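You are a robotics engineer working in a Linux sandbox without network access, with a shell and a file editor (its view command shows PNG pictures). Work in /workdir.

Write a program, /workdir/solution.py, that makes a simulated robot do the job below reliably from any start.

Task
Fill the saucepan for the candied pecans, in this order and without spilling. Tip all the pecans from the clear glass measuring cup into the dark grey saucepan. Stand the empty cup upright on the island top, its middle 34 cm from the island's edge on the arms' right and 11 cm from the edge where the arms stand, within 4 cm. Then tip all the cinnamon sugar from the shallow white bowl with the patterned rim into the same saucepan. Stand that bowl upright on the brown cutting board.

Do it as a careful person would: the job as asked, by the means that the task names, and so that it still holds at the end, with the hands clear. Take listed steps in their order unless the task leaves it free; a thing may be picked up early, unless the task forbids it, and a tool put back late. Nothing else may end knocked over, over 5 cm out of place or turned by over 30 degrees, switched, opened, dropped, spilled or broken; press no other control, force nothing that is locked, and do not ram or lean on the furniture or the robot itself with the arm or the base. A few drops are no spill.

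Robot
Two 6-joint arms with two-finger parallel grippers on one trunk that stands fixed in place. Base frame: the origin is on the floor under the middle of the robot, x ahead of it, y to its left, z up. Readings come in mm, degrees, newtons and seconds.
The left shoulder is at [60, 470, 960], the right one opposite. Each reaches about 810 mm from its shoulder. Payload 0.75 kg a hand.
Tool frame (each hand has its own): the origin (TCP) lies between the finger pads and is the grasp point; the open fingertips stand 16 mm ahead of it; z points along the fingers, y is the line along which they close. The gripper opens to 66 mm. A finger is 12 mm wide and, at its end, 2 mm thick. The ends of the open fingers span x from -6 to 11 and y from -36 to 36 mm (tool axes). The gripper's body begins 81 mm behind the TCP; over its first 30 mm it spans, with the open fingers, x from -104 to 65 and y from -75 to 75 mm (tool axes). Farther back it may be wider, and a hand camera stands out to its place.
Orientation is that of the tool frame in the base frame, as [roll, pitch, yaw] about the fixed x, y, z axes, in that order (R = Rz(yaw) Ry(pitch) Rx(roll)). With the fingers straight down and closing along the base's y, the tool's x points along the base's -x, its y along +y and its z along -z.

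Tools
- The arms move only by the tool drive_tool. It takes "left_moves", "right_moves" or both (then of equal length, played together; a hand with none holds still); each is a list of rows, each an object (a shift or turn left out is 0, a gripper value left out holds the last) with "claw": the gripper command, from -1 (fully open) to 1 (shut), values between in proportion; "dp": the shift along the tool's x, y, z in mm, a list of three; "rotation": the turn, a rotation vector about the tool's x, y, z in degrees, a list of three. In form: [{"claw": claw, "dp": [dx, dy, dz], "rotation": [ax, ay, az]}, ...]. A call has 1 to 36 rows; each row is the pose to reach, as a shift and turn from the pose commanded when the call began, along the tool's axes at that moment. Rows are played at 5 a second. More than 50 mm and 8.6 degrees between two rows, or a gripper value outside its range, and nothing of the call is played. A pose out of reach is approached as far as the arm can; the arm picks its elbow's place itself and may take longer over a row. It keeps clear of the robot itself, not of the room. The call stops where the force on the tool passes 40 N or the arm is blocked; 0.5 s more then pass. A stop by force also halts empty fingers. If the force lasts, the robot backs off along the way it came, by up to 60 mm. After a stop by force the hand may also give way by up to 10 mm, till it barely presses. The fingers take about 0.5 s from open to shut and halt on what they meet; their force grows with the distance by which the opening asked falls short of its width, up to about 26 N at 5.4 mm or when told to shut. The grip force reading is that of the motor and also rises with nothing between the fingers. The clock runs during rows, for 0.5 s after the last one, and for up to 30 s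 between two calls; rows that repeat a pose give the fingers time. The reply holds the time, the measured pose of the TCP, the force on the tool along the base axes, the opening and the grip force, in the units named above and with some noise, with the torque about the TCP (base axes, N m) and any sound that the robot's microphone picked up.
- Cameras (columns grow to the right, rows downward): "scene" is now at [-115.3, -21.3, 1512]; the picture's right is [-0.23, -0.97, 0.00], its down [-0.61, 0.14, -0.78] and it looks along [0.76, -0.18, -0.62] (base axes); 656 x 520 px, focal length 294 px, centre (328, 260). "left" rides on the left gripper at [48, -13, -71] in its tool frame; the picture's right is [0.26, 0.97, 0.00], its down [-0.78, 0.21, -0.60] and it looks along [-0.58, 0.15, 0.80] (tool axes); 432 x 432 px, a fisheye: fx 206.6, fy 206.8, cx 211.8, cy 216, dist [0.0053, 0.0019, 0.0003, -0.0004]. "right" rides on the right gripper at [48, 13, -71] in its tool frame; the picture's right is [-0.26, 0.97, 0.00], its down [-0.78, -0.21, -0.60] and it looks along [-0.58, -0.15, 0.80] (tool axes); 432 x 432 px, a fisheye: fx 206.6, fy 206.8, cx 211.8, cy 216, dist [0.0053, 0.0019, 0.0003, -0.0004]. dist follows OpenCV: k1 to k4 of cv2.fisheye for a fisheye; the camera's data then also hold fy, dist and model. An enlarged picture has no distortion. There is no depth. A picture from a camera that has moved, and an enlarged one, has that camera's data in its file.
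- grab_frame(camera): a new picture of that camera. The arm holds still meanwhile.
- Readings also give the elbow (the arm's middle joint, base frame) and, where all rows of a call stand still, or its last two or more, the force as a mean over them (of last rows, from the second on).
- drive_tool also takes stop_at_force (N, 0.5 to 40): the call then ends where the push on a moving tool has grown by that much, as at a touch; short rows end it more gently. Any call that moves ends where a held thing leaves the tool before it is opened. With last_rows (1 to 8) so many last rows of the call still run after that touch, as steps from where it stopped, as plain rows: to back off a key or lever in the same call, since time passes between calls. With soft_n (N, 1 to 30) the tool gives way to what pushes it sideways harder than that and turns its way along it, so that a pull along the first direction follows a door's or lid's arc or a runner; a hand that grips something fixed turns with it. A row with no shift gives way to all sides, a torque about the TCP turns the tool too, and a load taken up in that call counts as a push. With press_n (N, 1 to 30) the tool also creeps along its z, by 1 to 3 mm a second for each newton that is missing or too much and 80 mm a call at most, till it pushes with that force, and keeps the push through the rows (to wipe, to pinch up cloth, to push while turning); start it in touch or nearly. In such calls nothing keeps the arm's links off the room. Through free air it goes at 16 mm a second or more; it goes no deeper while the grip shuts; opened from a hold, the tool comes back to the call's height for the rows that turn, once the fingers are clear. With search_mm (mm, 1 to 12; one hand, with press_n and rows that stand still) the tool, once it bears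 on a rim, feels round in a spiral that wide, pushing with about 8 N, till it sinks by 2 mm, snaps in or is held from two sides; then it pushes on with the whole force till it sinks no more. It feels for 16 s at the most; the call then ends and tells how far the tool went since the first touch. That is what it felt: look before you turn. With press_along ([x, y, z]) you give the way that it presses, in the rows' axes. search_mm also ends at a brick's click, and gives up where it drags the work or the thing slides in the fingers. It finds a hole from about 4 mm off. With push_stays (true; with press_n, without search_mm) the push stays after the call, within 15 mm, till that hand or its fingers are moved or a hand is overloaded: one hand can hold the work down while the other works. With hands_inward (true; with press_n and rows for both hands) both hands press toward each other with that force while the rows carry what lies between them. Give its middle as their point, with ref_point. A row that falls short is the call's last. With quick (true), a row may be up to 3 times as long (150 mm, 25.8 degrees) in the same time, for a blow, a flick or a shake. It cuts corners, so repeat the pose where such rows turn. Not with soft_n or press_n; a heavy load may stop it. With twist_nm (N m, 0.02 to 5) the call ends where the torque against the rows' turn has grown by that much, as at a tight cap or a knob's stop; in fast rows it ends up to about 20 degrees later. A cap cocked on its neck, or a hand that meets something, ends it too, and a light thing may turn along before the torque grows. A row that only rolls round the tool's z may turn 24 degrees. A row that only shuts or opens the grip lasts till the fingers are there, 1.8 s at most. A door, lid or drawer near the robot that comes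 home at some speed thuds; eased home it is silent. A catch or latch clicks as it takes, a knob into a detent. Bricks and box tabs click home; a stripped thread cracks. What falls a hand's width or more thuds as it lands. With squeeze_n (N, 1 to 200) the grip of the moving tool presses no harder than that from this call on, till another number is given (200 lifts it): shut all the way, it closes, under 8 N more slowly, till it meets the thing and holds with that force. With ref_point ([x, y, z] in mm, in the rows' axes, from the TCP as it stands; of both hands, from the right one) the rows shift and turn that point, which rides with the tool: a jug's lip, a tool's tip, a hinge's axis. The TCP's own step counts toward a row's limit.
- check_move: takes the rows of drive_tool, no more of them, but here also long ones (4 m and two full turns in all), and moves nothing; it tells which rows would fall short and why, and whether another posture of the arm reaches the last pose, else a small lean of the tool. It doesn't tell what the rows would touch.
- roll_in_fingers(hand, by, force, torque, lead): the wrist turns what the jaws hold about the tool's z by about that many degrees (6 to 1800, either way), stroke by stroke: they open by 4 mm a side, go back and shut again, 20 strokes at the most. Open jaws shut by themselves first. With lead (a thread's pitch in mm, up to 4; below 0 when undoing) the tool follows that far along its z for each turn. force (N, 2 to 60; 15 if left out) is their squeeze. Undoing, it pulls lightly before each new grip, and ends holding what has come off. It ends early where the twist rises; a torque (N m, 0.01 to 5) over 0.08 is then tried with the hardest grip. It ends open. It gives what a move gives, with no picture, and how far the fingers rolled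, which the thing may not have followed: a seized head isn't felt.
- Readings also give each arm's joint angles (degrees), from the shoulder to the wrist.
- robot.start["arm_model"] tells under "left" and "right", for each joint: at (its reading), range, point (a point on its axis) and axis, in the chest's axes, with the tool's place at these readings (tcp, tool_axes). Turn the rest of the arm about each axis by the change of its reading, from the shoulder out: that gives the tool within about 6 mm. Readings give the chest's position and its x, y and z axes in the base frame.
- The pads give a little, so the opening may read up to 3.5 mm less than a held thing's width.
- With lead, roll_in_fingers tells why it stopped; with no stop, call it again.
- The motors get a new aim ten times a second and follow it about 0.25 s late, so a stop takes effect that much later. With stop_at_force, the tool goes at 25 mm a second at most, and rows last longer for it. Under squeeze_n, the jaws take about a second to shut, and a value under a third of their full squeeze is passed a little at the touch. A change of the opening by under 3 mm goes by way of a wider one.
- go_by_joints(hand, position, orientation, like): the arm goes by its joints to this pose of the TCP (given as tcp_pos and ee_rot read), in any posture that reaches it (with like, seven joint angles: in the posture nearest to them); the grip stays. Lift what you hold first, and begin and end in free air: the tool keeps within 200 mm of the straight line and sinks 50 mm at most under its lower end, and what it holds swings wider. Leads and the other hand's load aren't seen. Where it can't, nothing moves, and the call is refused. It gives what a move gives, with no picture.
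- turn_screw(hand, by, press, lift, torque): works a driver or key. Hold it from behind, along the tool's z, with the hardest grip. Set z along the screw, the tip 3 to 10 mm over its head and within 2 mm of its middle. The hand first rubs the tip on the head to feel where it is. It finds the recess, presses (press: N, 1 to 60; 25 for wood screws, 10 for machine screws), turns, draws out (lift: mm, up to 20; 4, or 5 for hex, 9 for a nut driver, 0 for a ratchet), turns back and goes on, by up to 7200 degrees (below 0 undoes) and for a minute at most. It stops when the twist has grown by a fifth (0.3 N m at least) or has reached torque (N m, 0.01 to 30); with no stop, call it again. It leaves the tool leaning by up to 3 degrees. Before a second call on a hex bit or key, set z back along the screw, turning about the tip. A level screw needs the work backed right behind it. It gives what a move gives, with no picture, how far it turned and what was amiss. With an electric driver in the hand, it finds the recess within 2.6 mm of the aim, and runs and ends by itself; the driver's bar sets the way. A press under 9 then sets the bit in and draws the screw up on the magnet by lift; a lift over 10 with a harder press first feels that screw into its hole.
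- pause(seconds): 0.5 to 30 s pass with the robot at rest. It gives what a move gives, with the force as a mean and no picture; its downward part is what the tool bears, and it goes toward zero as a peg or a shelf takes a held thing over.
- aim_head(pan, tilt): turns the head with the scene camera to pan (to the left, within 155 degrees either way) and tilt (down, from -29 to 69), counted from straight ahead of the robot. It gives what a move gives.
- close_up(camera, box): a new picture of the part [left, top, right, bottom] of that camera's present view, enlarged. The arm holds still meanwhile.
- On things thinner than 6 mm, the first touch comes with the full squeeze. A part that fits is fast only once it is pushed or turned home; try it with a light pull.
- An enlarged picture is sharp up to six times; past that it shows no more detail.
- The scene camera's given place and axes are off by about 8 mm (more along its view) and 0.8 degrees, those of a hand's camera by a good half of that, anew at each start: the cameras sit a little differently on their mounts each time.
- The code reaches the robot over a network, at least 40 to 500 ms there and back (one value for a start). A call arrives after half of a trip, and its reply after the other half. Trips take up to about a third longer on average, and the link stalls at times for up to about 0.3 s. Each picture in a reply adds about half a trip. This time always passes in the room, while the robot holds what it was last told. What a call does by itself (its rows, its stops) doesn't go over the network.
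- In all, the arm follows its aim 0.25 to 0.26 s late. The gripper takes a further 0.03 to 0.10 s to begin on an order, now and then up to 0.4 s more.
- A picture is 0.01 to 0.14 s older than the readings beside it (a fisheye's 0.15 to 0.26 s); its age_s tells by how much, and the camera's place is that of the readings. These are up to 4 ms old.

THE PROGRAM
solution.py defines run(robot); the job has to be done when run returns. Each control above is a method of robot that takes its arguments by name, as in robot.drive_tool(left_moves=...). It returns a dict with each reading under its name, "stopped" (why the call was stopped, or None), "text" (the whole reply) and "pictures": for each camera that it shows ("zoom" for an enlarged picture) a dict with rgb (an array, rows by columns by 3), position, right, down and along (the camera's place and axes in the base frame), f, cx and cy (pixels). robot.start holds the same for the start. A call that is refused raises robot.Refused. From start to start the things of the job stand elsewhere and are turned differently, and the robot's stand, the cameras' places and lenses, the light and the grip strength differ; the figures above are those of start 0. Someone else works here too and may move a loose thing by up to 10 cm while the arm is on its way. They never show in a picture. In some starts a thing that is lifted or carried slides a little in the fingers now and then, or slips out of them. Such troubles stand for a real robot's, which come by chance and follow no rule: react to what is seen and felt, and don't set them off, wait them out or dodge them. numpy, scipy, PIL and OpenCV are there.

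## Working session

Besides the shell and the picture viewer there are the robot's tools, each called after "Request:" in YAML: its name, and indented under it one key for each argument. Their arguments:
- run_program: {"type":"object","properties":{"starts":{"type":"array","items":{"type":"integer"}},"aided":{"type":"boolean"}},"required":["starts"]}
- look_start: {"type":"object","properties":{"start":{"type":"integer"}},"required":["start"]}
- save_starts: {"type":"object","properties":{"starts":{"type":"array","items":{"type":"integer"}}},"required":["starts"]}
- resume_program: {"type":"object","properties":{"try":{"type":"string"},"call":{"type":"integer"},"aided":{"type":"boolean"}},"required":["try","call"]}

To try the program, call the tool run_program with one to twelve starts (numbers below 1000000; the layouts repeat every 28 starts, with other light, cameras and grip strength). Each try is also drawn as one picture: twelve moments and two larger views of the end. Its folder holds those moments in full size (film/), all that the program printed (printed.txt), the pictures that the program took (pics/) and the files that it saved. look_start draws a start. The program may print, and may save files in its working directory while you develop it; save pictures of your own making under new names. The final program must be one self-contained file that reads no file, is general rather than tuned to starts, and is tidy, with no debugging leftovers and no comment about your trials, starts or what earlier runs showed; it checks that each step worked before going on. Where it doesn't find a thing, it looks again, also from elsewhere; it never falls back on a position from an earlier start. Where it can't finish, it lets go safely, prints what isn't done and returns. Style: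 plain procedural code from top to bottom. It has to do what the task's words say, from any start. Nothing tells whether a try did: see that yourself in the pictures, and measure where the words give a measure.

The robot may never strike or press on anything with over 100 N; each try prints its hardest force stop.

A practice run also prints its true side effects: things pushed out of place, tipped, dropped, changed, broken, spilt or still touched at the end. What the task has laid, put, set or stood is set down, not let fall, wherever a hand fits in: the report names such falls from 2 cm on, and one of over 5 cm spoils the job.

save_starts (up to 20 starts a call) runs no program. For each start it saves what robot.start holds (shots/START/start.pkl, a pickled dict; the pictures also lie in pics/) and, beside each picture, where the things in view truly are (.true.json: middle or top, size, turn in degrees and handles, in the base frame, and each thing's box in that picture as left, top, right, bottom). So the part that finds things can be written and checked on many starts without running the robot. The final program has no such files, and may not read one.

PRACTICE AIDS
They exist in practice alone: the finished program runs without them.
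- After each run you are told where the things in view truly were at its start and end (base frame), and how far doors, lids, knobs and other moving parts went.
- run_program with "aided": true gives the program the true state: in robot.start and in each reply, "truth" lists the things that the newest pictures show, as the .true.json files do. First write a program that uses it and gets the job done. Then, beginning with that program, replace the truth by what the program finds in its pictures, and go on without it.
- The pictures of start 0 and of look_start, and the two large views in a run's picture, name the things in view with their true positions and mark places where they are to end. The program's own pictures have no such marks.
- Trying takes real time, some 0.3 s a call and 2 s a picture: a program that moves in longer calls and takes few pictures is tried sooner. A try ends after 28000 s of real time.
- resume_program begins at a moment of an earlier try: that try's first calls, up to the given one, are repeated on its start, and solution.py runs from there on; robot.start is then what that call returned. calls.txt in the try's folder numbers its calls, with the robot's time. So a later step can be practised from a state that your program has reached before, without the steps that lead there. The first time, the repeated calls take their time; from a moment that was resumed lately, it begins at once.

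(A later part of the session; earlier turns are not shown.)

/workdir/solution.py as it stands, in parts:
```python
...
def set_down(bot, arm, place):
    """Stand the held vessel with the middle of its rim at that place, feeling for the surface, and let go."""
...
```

```bash
cd /workdir; cat src/d2_look.py; ls runs/050_start404 runs/050_start404/pics runs/050_start404/film; cat runs/050_start404/printed.txt
```

```text
# ---------------------------------------------------------------- looking

# For each thing: its evidence and template, the least score that counts as finding it with the head's and with a
# hand's camera, the half width of the view that is searched, the search's spread, and the places searched round.
LOOKS = {
    'measuring cup': (glass_edges, cup_template(), 0.55, 0.55, 200.0, [170, 130, 25, 0, 0, 180],
                      [(x, y, CUP['rim_z']) for x in (480, 680) for y in (-220, -60, -400)]),
    'bowl': (china_pattern, bowl_template(), 0.3, 0.24, 200.0, [170, 130, 25, 0, 0, 0],
             [(x, y, BOWL['rim_z']) for x in (540, 400) for y in (220, 60, 400)]),
    'saucepan': (dark_grey, pan_template(), 0.45, 0.4, 280.0, [190, 190, 0, 0, 0, 0],
                 [(490, y, PAN_RIM_Z) for y in (0, 250, -250)]),
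    'cutting board': (brown_wood, board_template(), 0.25, 0.25, None, [250, 400, 0, 0, 0, 90], [(550, 0, BOARD_Z)]),
    "island's corner": (pale_stone, corner_template(), 0.6, 0.5, None, [150, 250, 0, 0, 0, 20],
                        [(350, -520, COUNTER_Z)]),
}


def head_picture(bot, place=None, half=None):
    """The head camera's picture; with half, enlarged to that far either side of the place."""
    if half is None:
        cam = bot['wide'] = bot['robot'].grab_frame(camera='scene')['pictures']['scene']
    else:
        wide = bot['wide']
        size = np.array(wide['rgb'].shape[1::-1])
        pixels = half * wide['f'] / abs((place - wide['position']) @ wide['along'])
        reach = size * min(pixels / size[0], 0.5)
        middle = np.clip(project(wide, place - bot['offset']), reach, size - reach)
        box = np.r_[middle - reach, middle + reach].astype(int).tolist()
        cam = bot['robot'].close_up(camera='scene', box=box)['pictures']['zoom']
    return {**cam, 'position': cam['position'] + bot['offset']}


def aim_head(bot, view):
    if view != bot['view']:
        bot['now'], bot['view'] = bot['robot'].aim_head(pan=view[0], tilt=view[1]), view
        head_picture(bot)


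def hand_picture(bot, arm):
    cam = bot['robot'].grab_frame(camera=arm['hand'])['pictures'][arm['hand']]
    return {**cam, 'position': cam['position'] + here(bot, arm)[:3, :3] @ arm['mount']}


def mount_error(start, hand):
    """How far the hand's camera is from its given place, in the tool's axes, judged by the open fingertips."""
    cam, T = start['pictures'][hand], tool_pose(start, hand)
    red, half = blurred(cam['rgb'][..., 0], 0.7), start[hand + '_gripper_width'] / 2
    pixels = np.dstack(np.indices(red.shape)[::-1])
    tips, seen = np.array([(7.5, -half, 16.0), (7.5, half, 16.0)]), []
    for side, point in zip((-1, 1), tips):
        tip, root = project(cam, carried(T, [point, (0.0, side * (half + 12.0), -10.0)]))
        near = np.linalg.norm(pixels - tip, axis=-1) < 38
        dark = np.percentile(red[np.linalg.norm(pixels - root, axis=-1) < 30], 20)
        finger = np.uint8(near & (red < np.sqrt(dark * np.percentile(red[near], 70))))
        finger = cv2.morphologyEx(finger, cv2.MORPH_OPEN, np.ones((2, 2)))
        count, labels, stats, _ = cv2.connectedComponentsWithStats(finger)
        if count < 2:
            return np.zeros(3)
        finger = pixels[labels == 1 + stats[1:, cv2.CC_STAT_AREA].argmax()]
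        seen.append(finger[(finger @ (tip - root)).argmax()])
    fit = least_squares(lambda shift: (project(cam, carried(T, tips - shift)) - seen).ravel(), np.zeros(3))
    return fit.x if np.linalg.norm(fit.fun) < 3.5 and np.linalg.norm(fit.x) < 18.0 else np.zeros(3)


def match_thing(cam, name, guess, spread):
    """A named thing's pose and score. The bowl, which can lean on things, may do so if it matches much better then."""
    V, score = match(cam, *LOOKS[name][:2], guess, spread)
    if name == BOWL['name']:
        leaning, leaning_score = match(cam, *LOOKS[name][:2], guess, [*spread[:2], 35, 45, 45, 0])
        if leaning_score > score + 0.1:
            return leaning, leaning_score
    return V, score


def find(bot, arm, name):
    """The thing's pose: sought with the head from one view after another, and then with the hand if that is free."""
    least, least_by_hand, half, spread, places = LOOKS[name][2:]
    places = np.array(places, float)
    for view, place in itertools.product(HEAD_VIEWS, places):
        aim_head(bot, view)
        V, score = match_thing(head_picture(bot, place, half), name, pose(np.eye(3), place), spread)
        if score > least:
            return V
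    for place in places if arm['hold'] is None else []:
        lookout = pose(turn(UP, azimuth(place - arm['shoulder'])) @ turn(Y, -25.0) @ arm['home'][:3, :3], place)
        move(bot, arm, [within_reach(arm, shifted(lookout, (LOOKOUT_Z - place[2]) * UP))], tries=3, mm=35, deg=8)
        V, score = match_thing(hand_picture(bot, arm), name, pose(np.eye(3), place), spread)
        if score > least_by_hand:
            return V
    raise Setback(f'the {name} is nowhere to be seen')


def see_vessel(bot, arm, vessel, V, shift):
    """The vessel's pose as the hand's camera has it, if it is within shift of V."""
    spread = [shift, shift, 22, 8, 8, 20 if vessel is CUP else 0]
    seen, score = match_thing(hand_picture(bot, arm), vessel['name'], V, spread)
    return seen if score > LOOKS[vessel['name']][3] else None


def align_cameras(bot, vessel, V):
    """Shift the head's camera, and the landmark that it has seen, so that it agrees with the hand's on the vessel."""
    evidence, model, least = LOOKS[vessel['name']][:3]
    upright = pose(turn(UP, azimuth(V[:3, 0])), [*V[:2, 3], vessel['rim_z']])
    cam = head_picture(bot, upright[:3, 3], 150.0)
    seen, score = match(cam, evidence, model, upright, [45, 45, 40, 0, 0, 15])
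    if score > least:
        shift, ray = upright[:3, 3] - seen[:3, 3], bot['landmark'][:3, 3] - cam['position']
        bot['offset'] = bot['offset'] + shift
        bot['landmark'] = shifted(bot['landmark'], shift - ray * shift[2] / ray[2])


def pan_has_moved(bot, pan):
    """Whether the pan, which the hand may half hide, matches much better somewhere else."""
    cam, guess = head_picture(bot, pan, 250.0), pose(np.eye(3), pan)
    near, far = (match(cam, dark_grey, pan_template(), guess, [by, by, 0, 0, 0, 0])[1] for by in (12, 130))
    return far > near + 0.17


def reading_error(bot, arm, so_far):
    """How far from where the arm's readings put it the head sees the tipped cup. The arm hides a tipped bowl."""
    if arm['hold']['vessel'] is BOWL:
        return so_far
    V = shifted(held_pose(bot, arm), so_far)
    middle = carried(V, -0.5 * CUP['height'] * UP)
    cam = head_picture(bot, middle, 200.0)
    ray = unit(middle - cam['position'])
    across = unit(np.cross(ray, UP))
    pivot = pose(np.c_[across, np.cross(ray, across), ray], middle)
    seen, score = match(cam, glass_edges, tipped_cup_template(cam, V), V, [40, 40, 0, 7, 7, 10], pivot)
    return so_far + (seen[:3, 3] - V[:3, 3]) * (score > 0.3)


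def measure_grip(bot, arm):
    """Update the tool's pose in the held vessel's frame from the hand's camera. Tells whether that saw it clearly."""
    hold, cam, T = arm['hold'], hand_picture(bot, arm), here(bot, arm)
    vessel, bearing = hold['vessel'], hold['bearing']
    evidence, V = LOOKS[vessel['name']][0], held_pose(bot, arm)
    down, along = inward(vessel, bearing), heading(bearing - 90.0)
    wall = pose(np.c_[along, np.cross(down, along), down], hold['grip'][:3, 3])
    if hold['model'] is None and vessel is BOWL:
        V = match(cam, evidence, bowl_template(), V, [0, 8, 0, 8, 20, 8], V @ wall)[0]
        hold['model'] = held_bowl_template(cam, V, bearing)
    elif hold['model'] is None:
        hold['model'] = held_cup_template(bearing)
    V, score = match(cam, evidence, hold['model'], V, vessel['play'], V @ wall)
    if score > 0.35:
        hold['grip'] = np.linalg.inv(V) @ T
    return score > 0.35


def is_empty(bot, arm):
    """Whether the held vessel's floor shows no dark patch on the side of the lip."""
    cam, bearing, height = hand_picture(bot, arm), arm['hold']['bearing'], arm['hold']['vessel']['height']
    floor = np.vstack([arc(r, 9.0 - height, bearing + 30.0, bearing + 200.0, 2 * r) for r in range(3, 28, 3)])
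    green = sample(cam, cv2.medianBlur(cam['rgb'][..., 1].copy(), 7), carried(held_pose(bot, arm), floor)[None])
    return np.mean(green < 0.55 * np.percentile(cam['rgb'][..., 1], 90)) < 0.06


runs/050_start404:
calls.txt
film
film.png
pics
printed.txt
solution.py

runs/050_start404/film:
00_0s.png
01_7s.png
02_26s.png
03_43s.png
04_54s.png
05_66s.png
06_78s.png
07_91s.png
08_104s.png
09_128s.png
10_149s.png
11_173s.png

runs/050_start404/pics:
000_left.json
000_left.png
000_right.json
000_right.png
000_scene.json
000_scene.png
002_scene.json
002_scene.png
003_scene.json
003_scene.png
004_zoom.json
004_zoom.png
006_right.json
006_right.png
007_zoom.json
007_zoom.png
012_right.json
012_right.png
018_right.json
018_right.png
021_right.json
021_right.png
023_right.json
023_right.png
025_right.json
025_right.png
028_right.json
028_right.png
043_scene.json
043_scene.png
044_zoom.json
044_zoom.png
046_right.json
046_right.png
047_zoom.json
047_zoom.png
050_right.json
050_right.png
059_scene.json
059_scene.png
060_zoom.json
060_zoom.png
062_right.json
062_right.png
063_zoom.json
063_zoom.png
066_right.json
066_right.png
075_scene.json
075_scene.png
076_zoom.json
076_zoom.png
079_right.json
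079_right.png
081_zoom.json
081_zoom.png
084_right.json
084_right.png
085_zoom.json
085_zoom.png
087_right.json
087_right.png
096_scene.json
096_scene.png
097_zoom.json
097_zoom.png
099_right.json
099_right.png
102_zoom.json
102_zoom.png
104_right.json
104_right.png
105_zoom.json
105_zoom.png
108_right.json
108_right.png
116_scene.json
116_scene.png
117_zoom.json
117_zoom.png
119_right.json
119_right.png
122_zoom.json
122_zoom.png
124_right.json
124_right.png
127_zoom.json
127_zoom.png
129_right.json
129_right.png
130_zoom.json
130_zoom.png
134_right.json
134_right.png
Setback: the measuring cup is sliding out of the fingers.
Setback: the measuring cup isn't under the fingers any more.
Setback: the measuring cup isn't under the fingers any more.
Setback: the measuring cup isn't under the fingers any more.
Setback: the measuring cup isn't under the fingers any more.
Setback: the measuring cup has to be stood upright first.
Giving up, as the measuring cup has had all its attempts.
Not done: tip all the pecans into the saucepan; stand the cup on the island top; tip all the cinnamon sugar into the saucepan; stand the bowl on the cutting board.
```

View /workdir/runs/050_start404/film.png

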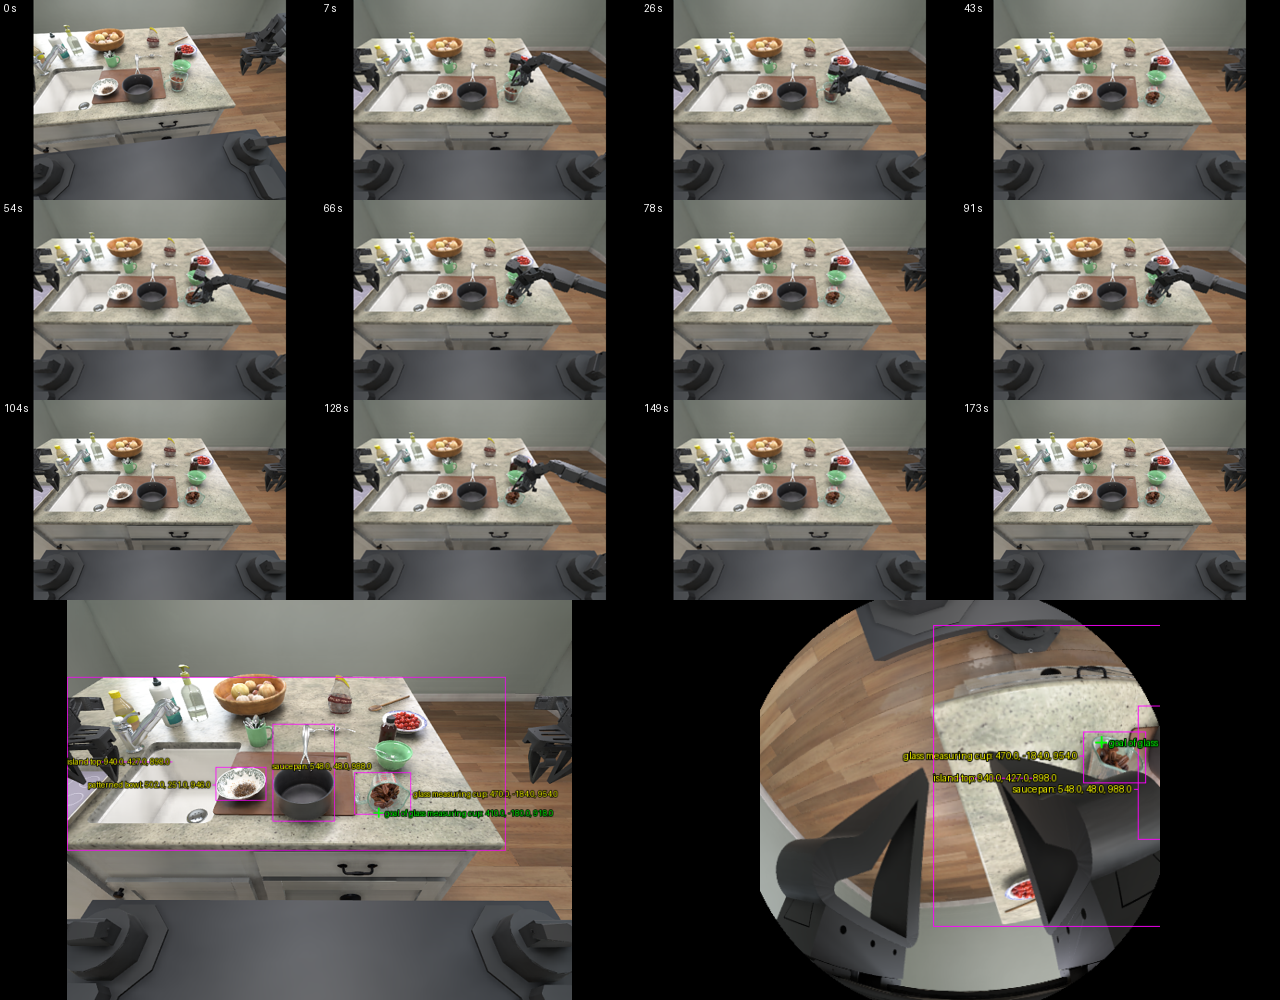

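```bash
cd /workdir; cut -c1-170 runs/050_start404/calls.txt | head -70; cat dev/mont.py
```

```text
1 1.2 s aim_head
2 1.4 s grab_frame
3 1.7 s grab_frame
4 2.5 s close_up
5 5.9 s drive_tool
6 6.1 s grab_frame
7 7.0 s close_up
8 9.0 s drive_tool
9 9.9 s drive_tool
10 10.9 s drive_tool
11 11.1 s grab_frame
12 12.5 s drive_tool
13 14.1 s drive_tool
14 15.5 s drive_tool
15 17.2 s drive_tool
16 17.4 s grab_frame
17 19.2 s drive_tool
18 19.4 s grab_frame
19 21.5 s drive_tool
20 21.7 s grab_frame
21 23.6 s drive_tool
22 23.8 s grab_frame
23 25.8 s drive_tool
24 26.0 s grab_frame
25 28.2 s drive_tool
26 29.5 s drive_tool
27 31.2 s drive_tool
28 32.3 s drive_tool
29 33.1 s drive_tool
30 34.2 s drive_tool
31 35.9 s drive_tool
32 37.4 s drive_tool
33 38.7 s drive_tool
34 40.2 s drive_tool
35 43.0 s drive_tool
36 43.2 s grab_frame
37 44.0 s close_up
38 47.5 s drive_tool
39 47.7 s grab_frame
40 48.6 s close_up
41 50.9 s drive_tool
42 51.1 s grab_frame
43 52.8 s drive_tool
44 54.3 s drive_tool
45 55.9 s drive_tool
46 57.2 s drive_tool
47 58.1 s drive_tool
48 60.8 s drive_tool
49 61.0 s grab_frame
50 61.7 s close_up
51 65.2 s drive_tool
52 65.4 s grab_frame
53 66.1 s close_up
54 68.3 s drive_tool
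55 68.5 s grab_frame
56 70.0 s drive_tool
57 71.5 s drive_tool
58 73.0 s drive_tool
59 74.3 s drive_tool
60 75.2 s drive_tool
61 77.7 s drive_tool
62 77.9 s grab_frame
63 78.7 s close_up
64 83.1 s drive_tool
65 83.3 s grab_frame
66 87.5 s drive_tool
67 87.7 s close_up
68 91.2 s drive_tool
69 91.4 s grab_frame
70 92.4 s close_up
import sys,glob
from PIL import Image,ImageDraw
out=sys.argv[1]; cols=int(sys.argv[2]); h=int(sys.argv[3]); fs=sys.argv[4:]
ims=[Image.open(f).convert('RGB') for f in fs]; ims=[i.resize((int(i.width*h/i.height),h),Image.LANCZOS) for i in ims]
w=max(i.width for i in ims); W=Image.new('RGB',(w*cols,h*((len(ims)+cols-1)//cols)))
for k,i in enumerate(ims):
    ImageDraw.Draw(i).text((3,3),'/'.join(fs[k].split('/')[-3::2]),fill=(255,255,0)); W.paste(i,(k%cols*w,k//cols*h))
W.save(out)
```

```bash
cd /workdir/dev; P=../runs/050_start404/pics; python3 mont.py m.png 4 380 $P/012_right.png $P/018_right.png $P/021_right.png $P/023_right.png $P/025_right.png $P/028_right.png $P/044_zoom.png $P/046_right.png $P/047_zoom.png $P/050_right.png $P/130_zoom.png $P/134_right.png
```

```text
(no output)
```

View /workdir/dev/m.png

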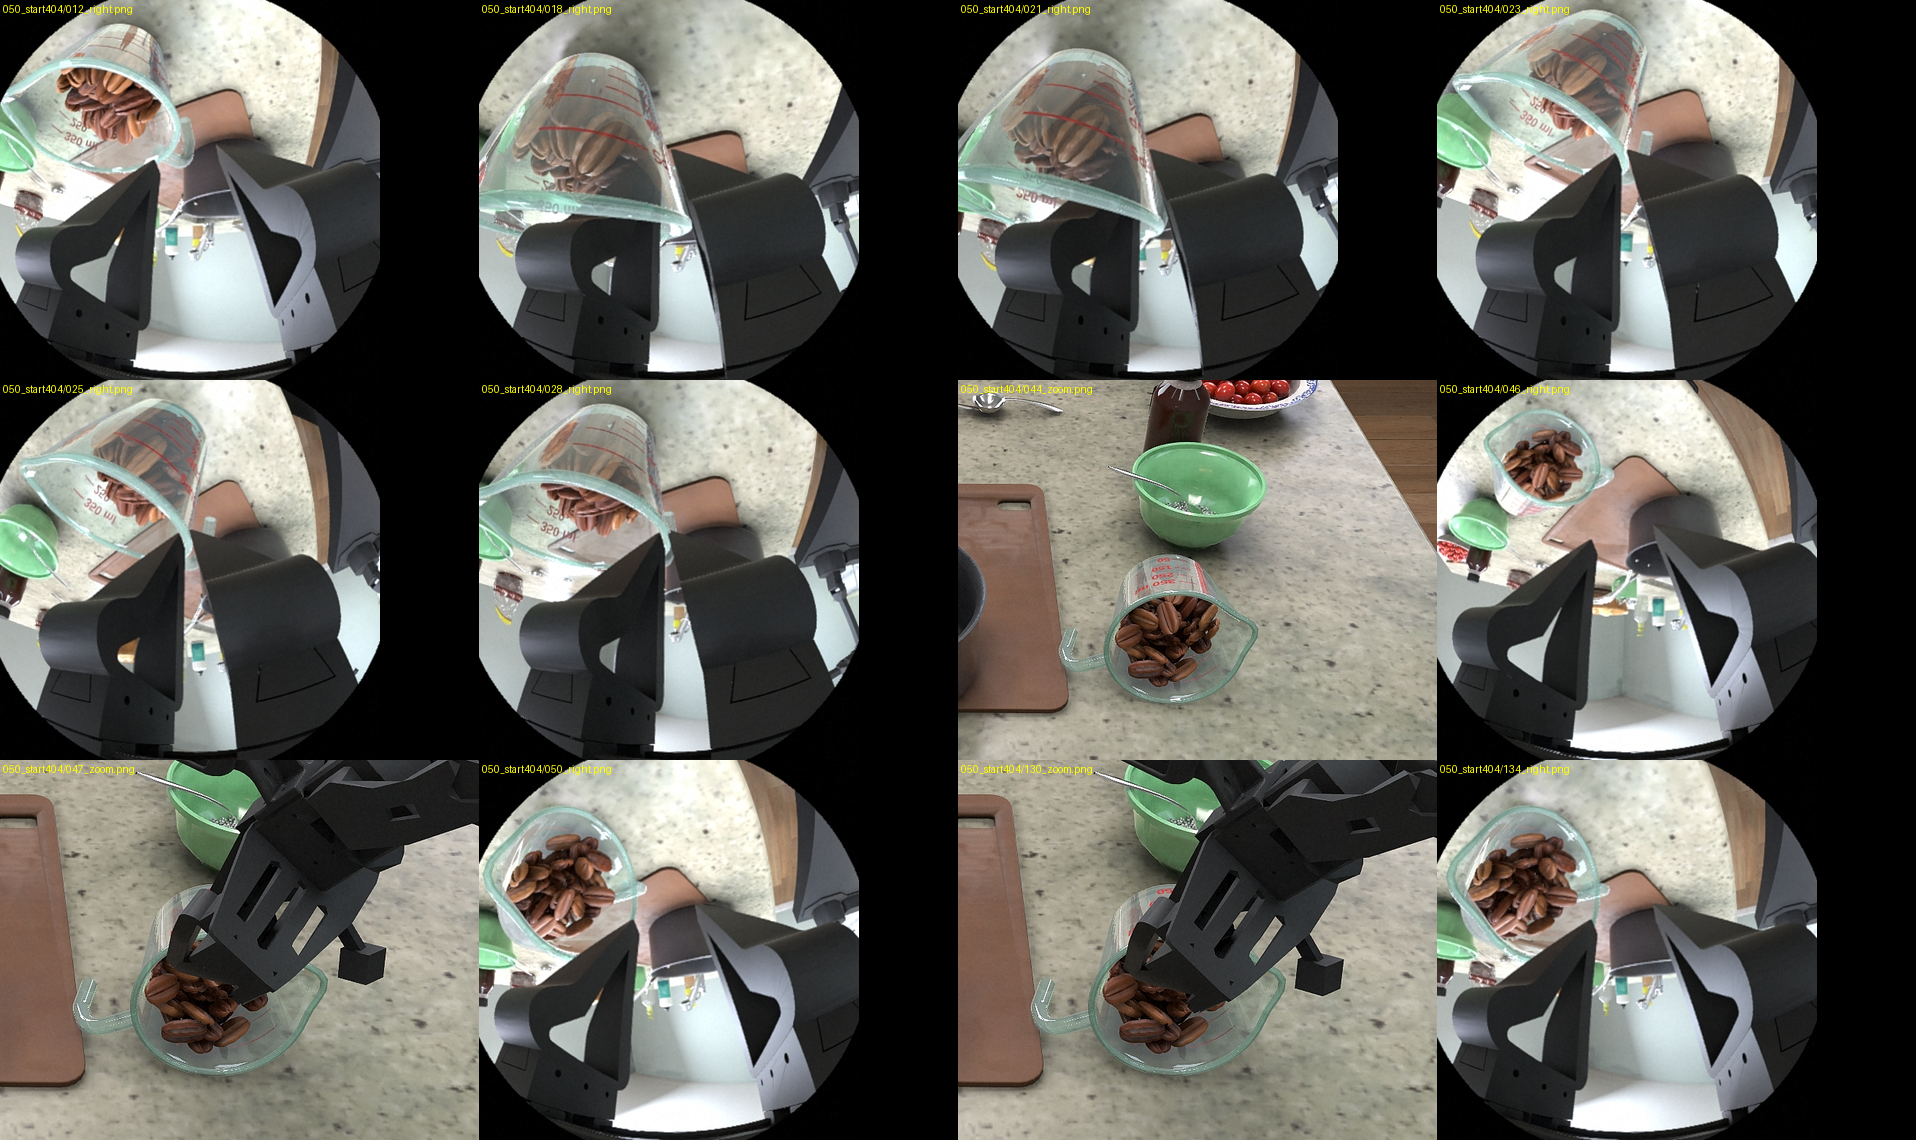

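```bash
cd /workdir
cp solution.py dev/final_050.py; cp -r src dev/src_050; cat dev/mk.sh; cat dev/lg.py; ls dev; cat dev/epi_dev.py 2>/dev/null
```

```text
#!/bin/bash
cd /workdir
case $1 in
stub) cat src/a_head.py src/b_geom.py src/c_arm.py dev/d_stub.py src/e_plan.py src/f_task.py dev/epi.py > solution.py;;
dev) cat src/*.py dev/epi.py > solution.py;;
cup) cat src/*.py dev/epi.py | sed 's/for vessel in (CUP, BOWL):/for vessel in (CUP,):/' > solution.py;;
final) cat src/*.py > solution.py;;
esac
python3 -m py_compile solution.py && wc -l solution.py
import sys,pickle,numpy as np,glob
exec(''.join(open(f'/workdir/src/{f}.py').read() for f in ('a_head','b_geom','c_arm','e_plan')))
np.set_printoptions(suppress=True,linewidth=250)
def load(r): return pickle.load(open(f'/workdir/runs/{r}/log.pkl','rb'))
N={'right':'glass measuring cup','left':'patterned bowl'}
VS={'right':CUP,'left':BOWL}
def gripinfo(d,f,T):
    h=d['arm']['hold']; v=VS[d['arm']['hand']]; b=h['bearing']; G0=pinch(v,b); G=np.linalg.inv(f['V'])@T
    down=inward(v,b); al=heading(b-90); P=pose(np.c_[al,np.cross(down,al),down],G0[:3,3]); D=np.linalg.inv(P)@G0@np.linalg.inv(G)@P; rv=rotvec(D[:3,:3])
    return -G[2,3]/np.cos(np.radians(v['wall'])),D[1,3],*rv
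if __name__=='__main__':
    L=load(sys.argv[1]); a=int(sys.argv[2]) if len(sys.argv)>2 else 0; b=int(sys.argv[3]) if len(sys.argv)>3 else 9999
    S={}; h='right'; last=None
    for d in L:
        for t in d.get('truth') or []:
            if 'centre' in t: S[t['name']]=t
        if 'arm' in d: h=d['arm']['hand']
        if 'left_tcp_pos' in d: now=d
        if not a<=d['n']<=b: continue
        st='>'.join(x for x in d['stack'] if x not in('run','serve','play','glide','move','f','bring','hand_picture','head_picture','check_hold'))
        if d['call'] in('grab_frame','close_up'):
            s=''
            for f in d.get('fits',[]):
                V=f['V']; s+=' [%.2f %s yaw%.0f tilt%.0f]'%(f['score'],V[:3,3].round().astype(int),azimuth(V[:3,0]),np.degrees(np.arccos(np.clip(V[2,2],-1,1))))
                if 'measure_grip' in d['stack']: s+=' d%.0f y%.0f h%.0f t%.0f s%.0f'%gripinfo(d,f,tool_pose(now,h))
            print(d['n'],'   pic',d['pics'][0],st,s); continue
        t=S.get(N[h]); p=S.get('saucepan'); T=tool_pose(d,h)
        s='%d t%.0f %s p%s'%(d['n'],d['time_s'],st,T[:3,3].round().astype(int))
        if 'arm' in d: s+=' sag%s'%d['arm']['sag'][:4].round(1)
        s+=' F%s w%.1f'%(np.round(d[h+'_ft_force']).astype(int),d[h+'_gripper_width'])
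        if t: s+=' V%s y%d t%d z%s'%(np.int_(t['centre']),t['yaw'],t['tilt'],np.int_(t['foot_top_z']))
        if p and (p['centre'],p['yaw'])!=last: s+=' PAN%s y%d'%(np.int_(p['centre']),p['yaw']); last=(p['centre'],p['yaw'])
        print(s,d['stopped'] or '', 'SOUND' if 'sound' in d['text'] else '','SHORT' if 'out of reach' in d['text'] else '')
body.py
body_j.py
clr.py
core.py
d_stub.py
data.py
ds.py
ends.py
endz.py
epi.py
epi_pour.py
exp1.py
exp2.py
exp3.py
exp4.py
exp5.py
exp6.py
exp7.py
exp8.py
exp9.py
expc.py
expp.py
final_038.py
final_050.py
goal.py
insp.py
kin.py
lg.py
lip.py
m.png
m0.png
m1.png
m_end.png
m_left.png
m_pan.png
m_right.png
mk.sh
mkp.sh
mont.py
mounts.pkl
o0.txt
o1.txt
ov.py
perr.py
pourz.py
pz.py
res.py
scan.py
seq.py
showlog.py
src_032
src_038
src_050
stray.py
t1.py
t10.py
t11.py
t12.py
t13.py
t14.py
t15.py
t16.py
t2.py
t20.py
t21.py
t22.py
t23.py
t24.py
t25.py
t26.py
t27.py
t28.py
t29.py
t3.py
t4.py
t5.py
t6.py
t7.py
t8.py
t9.py
tau.py
tplan.py
```

```bash
cd /workdir; cat src/d1_match.py; cat src/e_plan.py
```

```text
# ---------------------------------------------------------------- matching models to pictures

def project(cam, points):
    d = np.asarray(points, float) - cam['position']
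    x, y, z = d @ cam['right'], d @ cam['down'], d @ cam['along']
    if cam.get('model') == 'fisheye':
        r = np.hypot(x, y) + 1e-9
        a = np.arctan2(r, z)
        s = a * np.polyval([*cam['dist'][::-1], 1.0], a * a) / r
    else:
        s = 1.0 / np.maximum(z, 1.0)
    return np.stack([cam['cx'] + cam['f'] * s * x, cam['cy'] + cam.get('fy', cam['f']) * s * y], -1)


def pixels_per_mm(cam, place):
    return cam['f'] / np.linalg.norm(place - cam['position'])


def sample(cam, image, points):
    """The image's values at rows of points in space; 0 outside the picture."""
    return cv2.remap(image.astype(np.float32), project(cam, points).astype(np.float32), None, cv2.INTER_LINEAR)


def blurred(image, pixels):
    return cv2.GaussianBlur(image.astype(np.float32), (0, 0), max(pixels, 0.6))


def disc(pixels):
    return cv2.getStructuringElement(cv2.MORPH_ELLIPSE, (2 * int(pixels / 2) + 3,) * 2)


def ramp(values, low, high):
    return np.clip((values - low) / (high - low), 0.0, 1.0)


def tones(cam):
    """Logarithms of red, green and blue: their contrasts don't depend on exposure or colour cast."""
    return np.moveaxis(np.log(blurred(cam['rgb'], 0.8) + 25.0), 2, 0)


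def tones_on_stone(cam):
    """The tones against those of the picture's light quarter, which is mostly the island top."""
    red, green, blue = tones(cam)
    light = blue >= np.percentile(blue, 75)
    return [tone - np.median(tone[light]) for tone in (red, green, blue)]


def pale_stone(cam, _scale):
    red, green, _ = tones_on_stone(cam)
    return ramp(green, -0.6, -0.2) * ramp(green - red, -0.2, -0.08)


def brown_wood(cam, _scale):
    red, green, _ = tones_on_stone(cam)
    return ramp(red - green, 0.1, 0.22)


def dark_grey(cam, _scale):
    red, green, _ = tones_on_stone(cam)
    return ramp(red, -0.55, -0.85) * ramp(red - green, 0.2, 0.1)


def glass_edges(cam, scale):
    """Narrow bands that are a little greener than what lies on either side."""
    red, green, _ = tones(cam)
    tint = green - red
    tint = np.clip(tint - np.median(tint[green >= np.percentile(green, 60)]), -0.06, None)
    return ramp(cv2.morphologyEx(tint, cv2.MORPH_TOPHAT, disc(11.0 * scale)), 0.015, 0.07) * ramp(tint, 0.33, 0.22)


def china_pattern(cam, scale):
    """Fine dark marks, not brown, on white."""
    red, green, blue = tones(cam)
    ground = cv2.morphologyEx(blue, cv2.MORPH_CLOSE, disc(9.0 * scale))
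    white = np.percentile(ground, 97)
    tint = green - red - np.median((green - red)[blue > white - 0.2])
    greyish = ramp(tint, -0.09, -0.04) * ramp(tint, 0.25, 0.17)
    return ramp(ground - blue, 0.03, 0.22) * ramp(ground - white, -0.65, -0.4) * greyish


def template(*groups):
    """Points and weights from groups of (points, weight of the whole group)."""
    return np.vstack([p for p, _ in groups]), np.concatenate([np.full(len(p), w / len(p)) for p, w in groups])


def polyline(corners, count):
    corners = np.array([(x, y, 0.0) for x, y in corners])
    return np.vstack([np.linspace(a, b, count, endpoint=False) for a, b in zip(corners, corners[1:])])


def corner_template():
    """The island top's front right corner: x along the right edge, y along the front edge."""
    return template((polyline([(450, 18), (9, 18), (9, 560)], 40), 1.0),
                    (polyline([(450, -10), (-19, -10), (-19, 560)], 40), -1.0))


def board_template():
    border = np.array([(1, 1), (1, -1), (-1, -1), (-1, 1), (1, 1)])
    return template((polyline(border * (BOARD_HALF - 8.0), 16), 1.0), (polyline(border * (BOARD_HALF + 8.0), 16), -1.0))


def pan_template():
    """The silhouette from the robot's side: the far half of the rim and the near half of the base."""
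    return template(*[(np.vstack([arc(PAN_RADIUS + d, 0.0, -95, 95, 32), arc(86.0 + d, -82.0, 105, 255, 24)]), weight)
                      for d, weight in ((-6, 0.8), (6, -0.8), (-22, 0.2), (22, -0.2))])


def cup_template():
    bearings = np.arange(0.0, 360.0, 5.0)
    radii = np.minimum(55.0 / np.cos(np.radians(np.clip(np.abs(bearings - 180.0) - 35.0, None, 0.0))), 65.0)
    handle = [(66, 0, -11), (74, 0, -11), (82, 0, -13), (89, 0, -19), (93, 0, -28), (95, 0, -40), (96, 0, -52)]
    return template((radii[:, None] * heading(bearings) - 2.5 * UP, 0.9), (np.array(handle, float), 0.1))


def bowl_template():
    return template((circle(72.7, -2.0, 48), 0.6), (circle(67.3, -9.0, 48), 0.4),
                    (circle(76.4, 0.0, 48), -0.6), (circle(82.0, 0.0, 24), -0.2), (circle(47.0, -33.0, 24), -0.2))


def held_cup_template(bearing):
    """The stretches of rim and base that the hand's camera sees beside a pinch at that bearing."""
    stretches = [(55.5, -2.5, -15, 75, 0.6), (55.5, 2.0, 10, 75, -0.25), (55.0, -7.0, 10, 75, -0.25),
                 (41.0, -89.0, 5, 95, 0.4), (46.0, -97.0, 5, 95, -0.3)]
    return template(*[(arc(r, z, bearing + a, bearing + b, 24), weight) for r, z, a, b, weight in stretches])


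def tipped_cup_template(cam, V):
    """The cup's rim and handle, and the outline of its wall and base as this camera sees it from the side."""
    eye = carried(np.linalg.inv(V), cam['position'])
    side, groups = azimuth(eye), []
    base = side if eye[2] > -90.0 else side + 180.0
    for out, weight in ((0.0, 0.55), (7.0, -0.4)):
        walls = [carried(pose(turn(UP, side + s), 0.0), np.linspace((55 + out, 0, -8), (43 + out, 0, -85), 14))
                 for s in (-90, 90)]
        groups.append((np.vstack(walls + [arc(41.0 + out, -90.0 - out, base - 85, base + 85, 18)]), weight))
    return template((cup_template()[0][:72], 0.35), (cup_template()[0][72:], 0.1), *groups)


def held_bowl_template(cam, V, bearing):
    """The bowl's own pattern, as this picture shows it beside a pinch at that bearing."""
    wall = [(75, -0.5), (72, -3), (69, -6.5), (66, -10), (63, -14), (59, -19), (54, -25)]
    points = np.vstack([arc(r, z, bearing + 10, bearing + 250, 70) for r, z in wall])
    scale = pixels_per_mm(cam, V[:3, 3])
    values = sample(cam, blurred(china_pattern(cam, scale), 0.8 * scale), carried(V, points)[None])[0]
    weights = values - values.mean()
    return points, weights / max(weights @ values, 1.0)


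def match(cam, evidence, model, guess, spread, pivot=None):
    """The pose near guess at which the model's points gather the most evidence, and how much that is.

    spread bounds the shifts along and the turns about the axes of pivot, which is the guess itself by default.
    """
    pivot = guess if pivot is None else pivot
    points, weights = carried(np.linalg.inv(pivot) @ guess, model[0]), model[1]
    scale = pixels_per_mm(cam, guess[:3, 3])
    image = evidence(cam, scale)
    spread, rng = np.array(spread, float), np.random.default_rng(0)

    def motions(trials):
        tilts = Rotation.from_rotvec(trials[:, 3:] * spread[3:] * [1, 1, 0], degrees=True)
        spins = Rotation.from_rotvec(trials[:, 3:] * spread[3:] * [0, 0, 1], degrees=True)
        return pivot[:3, :3] @ (tilts * spins).as_matrix(), carried(pivot, trials[:, :3] * spread[:3])

    def merit(trials, view):
        R, p = motions(trials)
        gathered = sample(cam, view, points @ R.transpose(0, 2, 1) + p[:, None]) @ weights
        return gathered * (1.0 - 0.02 * (trials ** 2).sum(axis=1)) - (np.abs(trials).max(axis=1) > 1.0)

    trials = rng.uniform(-1, 1, (1500000 // len(points), 6)) * (spread > 0)
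    for mm, keep in ((4.0, 200), (2.0, 90), (0.8, 48)):
        view, trials[-1] = blurred(image, mm * scale), 0.0
        merits = merit(trials, view)
        order = np.argsort(-merits)[:keep]
        trials, merits = trials[order], merits[order]
        for _ in range(40):
            a, b = rng.integers(keep, size=(2, keep))
            leader = np.argsort(-merits)[rng.integers(keep // 6, size=keep)]
            pull = (trials[leader] - trials + trials[a] - trials[b]) * (rng.random((keep, 6)) < 0.8)
            jitter = rng.normal(size=trials.shape) * (spread > 0) * mm / np.maximum(spread, 4.0)
            bred = trials + rng.random((keep, 1)) * (pull + 0.3 * jitter)
            bred_merits = merit(bred, view)
            better = bred_merits > merits
            trials[better], merits[better] = bred[better], bred_merits[better]
    R, p = motions(trials[[merits.argmax()]])
    return pose(R[0], p[0]) @ np.linalg.inv(pivot) @ guess, float(merits.max())


# ---------------------------------------------------------------- planning

def inward(vessel, bearing):
    """The way down the vessel's wall at that bearing."""
    wall = np.radians(vessel['wall'])
    return -np.cos(wall) * UP - np.sin(wall) * heading(bearing)


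def pinch(vessel, bearing):
    """The tool's pose in the vessel's frame for a pinch on the wall at that bearing."""
    down, along = inward(vessel, bearing), heading(bearing - 90.0)
    slant = np.radians(vessel['slant'])
    y, z = np.cross(along, down), np.cos(slant) * down + np.sin(slant) * along
    centring = 0.5 * vessel['depth'] * np.tan(slant) - 4 * np.sin(slant)
    place = vessel['radius'] * heading(bearing) + vessel['depth'] * down + centring * along
    return pose(np.c_[np.cross(y, z), y, z], place)


def choose_pinch(arm, vessel, V):
    """The bearing and the pinch: on the shoulder's side, clear of handle and spout, and not where the rim dips.

    A leaning vessel is only stood up with it, so then the hand may also be turned over.
    """
    wanted = azimuth(arm['shoulder'] - V[:3, 3]) + vessel['pinch_turn'] - azimuth(V[:3, 0])
    bearings = sorted(range(0, 360, 3), key=lambda b: abs(wrap(b - wanted)))
    for bearing, roll in itertools.product(bearings, (0, 180) if leans(V) else (0,)):
        grip = rolled(pinch(vessel, bearing), roll)
        G = V @ grip
        free = all(abs(wrap(bearing - at)) >= by for at, by in vessel['keep_off'])
        high = V[2, :3] @ heading(bearing) > -0.15 and carried(G, HAND_POINTS)[:, 2].min() > BOARD_Z + 15.0
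        easy = strain(arm, [G]) == 0 and abs(arm_angles(arm, G)[5]) < 130.0
        if free and high and easy and np.linalg.norm(wrist_offset(arm, G)) < REACH + 25:
            return bearing, grip
    raise Setback(f"the {vessel['name']} is out of reach")


def pour_pose(arm, hold, pan, tilt, dip, lip_turn, swing):
    """The tool's pose that tips the vessel by tilt with its lip low over the pan, as nearly as the arm reaches.

    dip (0 to 1) gives up some of the clearance, and more of it for what is well inside or outside the pan's rim.
    lip_turn takes the lip round the rim, from opposite the pinch towards the hand's camera.
    swing takes the wrist round the lip, from the line to the shoulder.
    """
    vessel, grip = hold['vessel'], hold['grip']
    lip_bearing = hold['bearing'] + 180.0 - lip_turn
    tipped = turn(Y, tilt) @ turn(UP, -lip_bearing)
    V = pose(tipped, -tipped @ (vessel['radius'] * heading(lip_bearing)))
    direction = azimuth(arm['shoulder'] - pan) + swing - azimuth(carried(V @ grip, -arm['links'][2] * UP))
    V = pose(turn(UP, direction), pan - vessel['throw'] * heading(direction)) @ V
    points = np.vstack([carried(V, outline(vessel)), carried(V @ grip, HAND_POINTS)])
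    off_rim = np.abs(np.linalg.norm((points - pan)[:, :2], axis=1) - PAN_RADIUS)
    lowest = (points[:, 2] + dip * np.interp(off_rim, [15.0, 55.0], [14.0, 36.0])).min()
    reach = EASY_REACH if tilt == vessel['tilts'][0] else REACH
    return within_reach(arm, shifted(V, (pan[2] + CLEARANCE - lowest) * UP) @ grip, reach)


def landing(hold, T, pan):
    """With the tool at T: how far from the pan's middle the contents come down, and from how high over its rim."""
    V = T @ np.linalg.inv(hold['grip'])
    rim = carried(V, circle(hold['vessel']['radius'], count=90))
    miss = rim[rim[:, 2].argmin()] + hold['vessel']['throw'] * heading(azimuth(V[:3, 2])) - pan
    return np.linalg.norm(miss[:2]), miss[2]


def leverage(arm, hold, T):
    """The shoulder's load with the tool at T: the level distances of elbow, wrist, hand and vessel, by weight."""
    q = arm_angles(arm, T)
    middle = carried(T @ np.linalg.inv(hold['grip']), -0.5 * hold['vessel']['height'] * UP)
    masses = np.vstack([carried(T, [-arm['links'][2] * UP, -110.0 * UP]), middle]) - arm['shoulder']
    return arm['links'][0] * np.cos(np.radians(q[1])) + masses @ heading(q[0]) @ [1, 1, hold['vessel']['weight']]


def plan_pour(arm, hold, pan):
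    """The tool's poses for the vessel's tilts. Where the shoulder is too weak to rise, it only sinks."""
    tilts, dips = hold['vessel']['tilts'], hold['vessel']['dips']
    best, least = None, np.inf
    for lip_turns, swing in itertools.product(hold['vessel']['lip_turns'], range(-60, 61, 10)):
        turns = np.interp(tilts, [tilts[1], tilts[-2]], lip_turns)
        poses = [pour_pose(arm, hold, pan, *stage, swing) for stage in zip(tilts, dips, turns)]
        q = np.array([arm_angles(arm, T) for T in poses])
        if leverage(arm, hold, poses[-2]) > LIFTABLE:
            q[:, 1] = np.maximum.accumulate(q[::-1, 1])[::-1]
            poses = [on_wrist(arm, angles, T[:3, :3]) for angles, T in zip(q, poses)]
        miss, fall = np.array([landing(hold, T, pan) for T in poses[3:]]).T
        winding = np.abs(np.diff(q[:, 3:], axis=0)).sum()
        stretch = np.mean([max(np.linalg.norm(wrist_offset(arm, T)) - EASY_REACH, 0.0) for T in poses])
        cost = miss.mean() + 0.8 * fall[:-1].mean() + 0.2 * stretch + 0.04 * winding + 3 * strain(arm, poses)
        if miss.max() < 50.0 and strain(arm, poses) < 8.0 and cost < least:
            best, least = poses, cost
    if best is None:
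        raise Setback('the saucepan is out of reach')
    return best


def plan_return(arm, hold, T, poised):
    """From T back to the pour's first pose: swing the hand inwards till the shoulder can lift, rise, bend the elbow."""
    q, q_poised = arm_angles(arm, T), arm_angles(arm, poised)
    side = np.sign(wrap(azimuth(T[:3, 2]) - q[0]))
    swung = [on_wrist(arm, q, turn(UP, side * swing) @ T[:3, :3]) for swing in range(0, 81, 10)]
    folded = next((F for F in swung if leverage(arm, hold, F) < LIFTABLE), swung[-1])
    risen = on_wrist(arm, q + [0, 4, 0, 0, 0, 0], folded[:3, :3])
    return [folded, risen, on_wrist(arm, [*q_poised[:2], min(q[2], q_poised[2])], poised[:3, :3]), poised]
```

```bash
cd /workdir; cat dev/epi.py; cat dev/res.py; dev/mk.sh cup
```

```text
import pickle as _pk, sys as _sys, traceback as _tb
SEEN={}
LOG=[]
class _Rec:
    def __init__(s,r): s._r=r; s.start=r.start; s.Refused=r.Refused; s.n=0; s._note('start',{},r.start,[])
    def _note(s,name,k,rep,stack):
        for t in rep.get('truth',[]) or []:
            if 'centre' in t: SEEN[t['name']]=t
        d={a:b for a,b in rep.items() if a not in('pictures','text','arm_model')}
        d.update(n=s.n,call=name,stack=stack,args={a:(b if 'moves' not in a else len(b)) for a,b in k.items()},pics=list(rep.get('pictures',{}) or {}),text=rep['text'][:0] if not rep.get('stopped') and 'sound' not in rep['text'] and 'out of reach' not in rep['text'] else rep['text'][:1500])
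        f=_sys._getframe(1)
        while f:
            if 'arm' in f.f_locals and isinstance(f.f_locals['arm'],dict):
                a=f.f_locals['arm']; d['arm']={x:(dict(a[x],vessel=a[x]['vessel']['name'],model=None) if x=='hold' and a[x] else a[x]) for x in('hand','aim','sag','goal','hold')}; break
            f=f.f_back
        LOG.append(d)
    def __getattr__(s,name):
        def f(**k):
            rep=getattr(s._r,name)(**k); s.n+=1
            s._note(name,k,rep,[x.name for x in _tb.extract_stack()[:-1] if x.filename==__file__][2:])
            if name=='pause': s.close_up(camera='scene',box=[228,130,428,290])
            return rep
        return f
_match=match
def match(cam,evidence,model,guess,spread,pivot=None):
    V,sc=_match(cam,evidence,model,guess,spread,pivot)
    st=[x.name for x in _tb.extract_stack()[:-1] if x.filename==__file__][3:]
    LOG[-1].setdefault('fits',[]).append(dict(V=V,score=sc,guess=guess,evidence=evidence.__name__,stack=st,model=model,position=cam['position']))
    return V,sc
_run=run
ARMS={}
_da=describe_arm
def describe_arm(start,hand):
    ARMS[hand]=_da(start,hand); return ARMS[hand]
def _inspect(robot):
    bot={'robot':robot,'now':robot.pause(seconds=0.5)}
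    pan=np.array(SEEN['saucepan']['centre'][:2]+[0.])-[88.5,0,0]
    c=robot.close_up(camera='scene',box=[238,190,418,330])['pictures']['zoom']; _pk.dump(c,open('inspect_head.pkl','wb'))
    for hand,off in (('right',(50,-60,1165)),('left',(130,100,1165))):
        arm=ARMS.get(hand) or _da(robot.start,hand); p=pan+off
        R=turn(UP,azimuth(p-arm['shoulder']))@turn(Y,125.0)@turn(UP,-155.0 if hand=="right" else 155.0)
        if arm_angles(arm,pose(R,p))[5]>170 or True:
            T=within_reach(arm,pose(R,p),550.)
            e=Rotation.from_matrix(R).as_euler('xyz',degrees=True).tolist()
            try:
                robot.go_by_joints(hand=hand,position=shifted(T,-100*heading(azimuth(p-arm['shoulder']))+30*UP)[:3,3].tolist(),orientation=e)
                robot.go_by_joints(hand=hand,position=T[:3,3].tolist(),orientation=e)
                c=robot.grab_frame(camera=hand)['pictures'][hand]; cv2.imwrite(f'inspect_{hand}.png',c['rgb'][...,::-1]); _pk.dump(c,open(f'inspect_{hand}.pkl','wb'))
                robot.go_by_joints(hand=hand,position=shifted(T,-220*heading(azimuth(p-arm['shoulder']))+30*UP)[:3,3].tolist(),orientation=e)
            except robot.Refused as x: print('inspect',hand,x)
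def run(robot):
    try: _run(_Rec(robot))
    finally: _pk.dump(LOG,open('log.pkl','wb'))
    if 'saucepan' in SEEN: _inspect(robot)
"""res.py RUN CALL body.py: solution.py that resumes after CALL with bot/arm rebuilt (logs like dev)"""
import sys,pickle,glob,base64,numpy as np
L=pickle.load(open(f'/workdir/runs/{sys.argv[1]}/log.pkl','rb')); n=int(sys.argv[2])
nxt=[d for d in L if d['n']>n and d['call']=='drive_tool'][0]; cur=[d for d in L if d['n']<=n and d['call']=='drive_tool'][-1]
st=pickle.load(open('/workdir/shots/0/start.pkl','rb'))
pan=[f['V'][:3,3] for d in L if d['n']<=n for f in d.get('fits',[]) if f['evidence']=='dark_grey' and 'find' in f['stack']]
S=dict(arm=dict(nxt['arm'],goal=cur['arm']['goal']),pan=pan[-1] if pan else None,start={k:v for k,v in L[0].items() if k not in('truth','fits')}|{'arm_model':st['arm_model']})
src=''.join(open(f).read() for f in sorted(glob.glob('/workdir/src/*.py')))
src+=f'''
import pickle,base64
STATE=pickle.loads(base64.b64decode({base64.b64encode(pickle.dumps(S))!r}))
def mount_error(s,h): return np.zeros(3)
def run(robot):
    bot={{'robot':robot,'now':robot.start,'view':None,'offset':np.zeros(3),'pan':STATE['pan']}}
    arm=describe_arm(STATE['start'],STATE['arm']['hand']); arm.update(STATE['arm']); pan=STATE['pan']; hold=arm['hold']
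    if hold: hold['vessel']=CUP if hold['vessel']==CUP['name'] else BOWL
'''+''.join('    '+l for l in open(sys.argv[3]))+open('/workdir/dev/epi.py').read().replace("if 'saucepan' in SEEN: _inspect(robot)","")
open('/workdir/solution.py','w').write(src)
1010 solution.py
```

Request:
run_program:
  starts: [404,400,410]
  aided: true

```text
start 404: the program ran to its end; ended at 107 s after 67 calls; force stops 0; side effects: none; picture: runs/051_start404/film.png
truly, at the start (base frame, mm): glass measuring cup middle [484.0, -179.0, 961.0], turned -75.0 degrees; saucepan middle [548.0, 47.0, 988.0], turned 0.0 degrees; island top middle [940.0, 427.0, 898.0], turned 90.0 degrees; patterned bowl middle [502.0, 251.0, 946.0], turned -87.0 degrees
truly, at the end (base frame, mm): glass measuring cup middle [407.0, -178.0, 961.0], turned -71.0 degrees; saucepan middle [548.0, 47.0, 988.0], turned 0.0 degrees; island top middle [940.0, 427.0, 898.0], turned 90.0 degrees; patterned bowl middle [502.0, 251.0, 946.0], turned -87.0 degrees; cutting board top [572.0, 106.0, 921.0], turned 90.0 degrees; cutting board middle [572.0, 106.0, 918.0], turned 89.0 degrees; sugar spoon middle [656.0, -235.0, 962.0], turned -88.0 degrees; small green bowl middle [656.0, -263.0, 949.0], turned 90.0 degrees
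truly, parts that move: island top drawer slides from 0 (shut) to 390 (open) mm: 0 at the start, 0 to 0 on the way, 0 at the end
Not done: tip all the cinnamon sugar into the saucepan; stand the bowl on the cutting board.

start 400: the program ran to its end; ended at 97 s after 66 calls; force stops 0; side effects: spilled 4 ml or g; something was spilt; picture: runs/051_start400/film.png
truly, at the start (base frame, mm): glass measuring cup middle [484.0, -179.0, 961.0], turned -75.0 degrees; saucepan middle [548.0, 47.0, 988.0], turned 0.0 degrees; island top middle [940.0, 427.0, 898.0], turned 90.0 degrees; patterned bowl middle [556.0, 253.0, 946.0], turned 11.0 degrees
truly, at the end (base frame, mm): glass measuring cup middle [408.0, -173.0, 961.0], turned -67.0 degrees; saucepan middle [548.0, 47.0, 988.0], turned 0.0 degrees; island top middle [940.0, 427.0, 898.0], turned 90.0 degrees; patterned bowl middle [556.0, 253.0, 946.0], turned 11.0 degrees; cutting board top [572.0, 106.0, 921.0], turned 90.0 degrees; cutting board middle [572.0, 106.0, 918.0], turned 89.0 degrees; sugar spoon middle [656.0, -235.0, 962.0], turned -88.0 degrees; small green bowl middle [656.0, -263.0, 949.0], turned 90.0 degrees; tasting spoon middle [807.0, 259.0, 971.0], turned 101.0 degrees
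truly, parts that move: island top drawer slides from 0 (shut) to 390 (open) mm: 0 at the start, 0 to 0 on the way, 0 at the end
Not done: tip all the cinnamon sugar into the saucepan; stand the bowl on the cutting board.

start 410: the program ran to its end; ended at 101 s after 67 calls; force stops 0; side effects: none; picture: runs/051_start410/film.png
truly, at the start (base frame, mm): glass measuring cup middle [484.0, -179.0, 961.0], turned -75.0 degrees; saucepan middle [548.0, 47.0, 988.0], turned 0.0 degrees; island top middle [940.0, 427.0, 898.0], turned 90.0 degrees; patterned bowl middle [607.0, 234.0, 946.0], turned -177.0 degrees
truly, at the end (base frame, mm): glass measuring cup middle [403.0, -175.0, 961.0], turned -74.0 degrees; saucepan middle [548.0, 47.0, 988.0], turned 0.0 degrees; island top middle [940.0, 427.0, 898.0], turned 90.0 degrees; patterned bowl middle [607.0, 234.0, 946.0], turned -177.0 degrees; cutting board top [572.0, 106.0, 921.0], turned 90.0 degrees; cutting board middle [572.0, 106.0, 918.0], turned 89.0 degrees; sugar spoon middle [656.0, -235.0, 962.0], turned -88.0 degrees; small green bowl middle [656.0, -263.0, 949.0], turned 90.0 degrees
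truly, parts that move: island top drawer slides from 0 (shut) to 390 (open) mm: 0 at the start, 0 to 0 on the way, 0 at the end
Not done: tip all the cinnamon sugar into the saucepan; stand the bowl on the cutting board.
```

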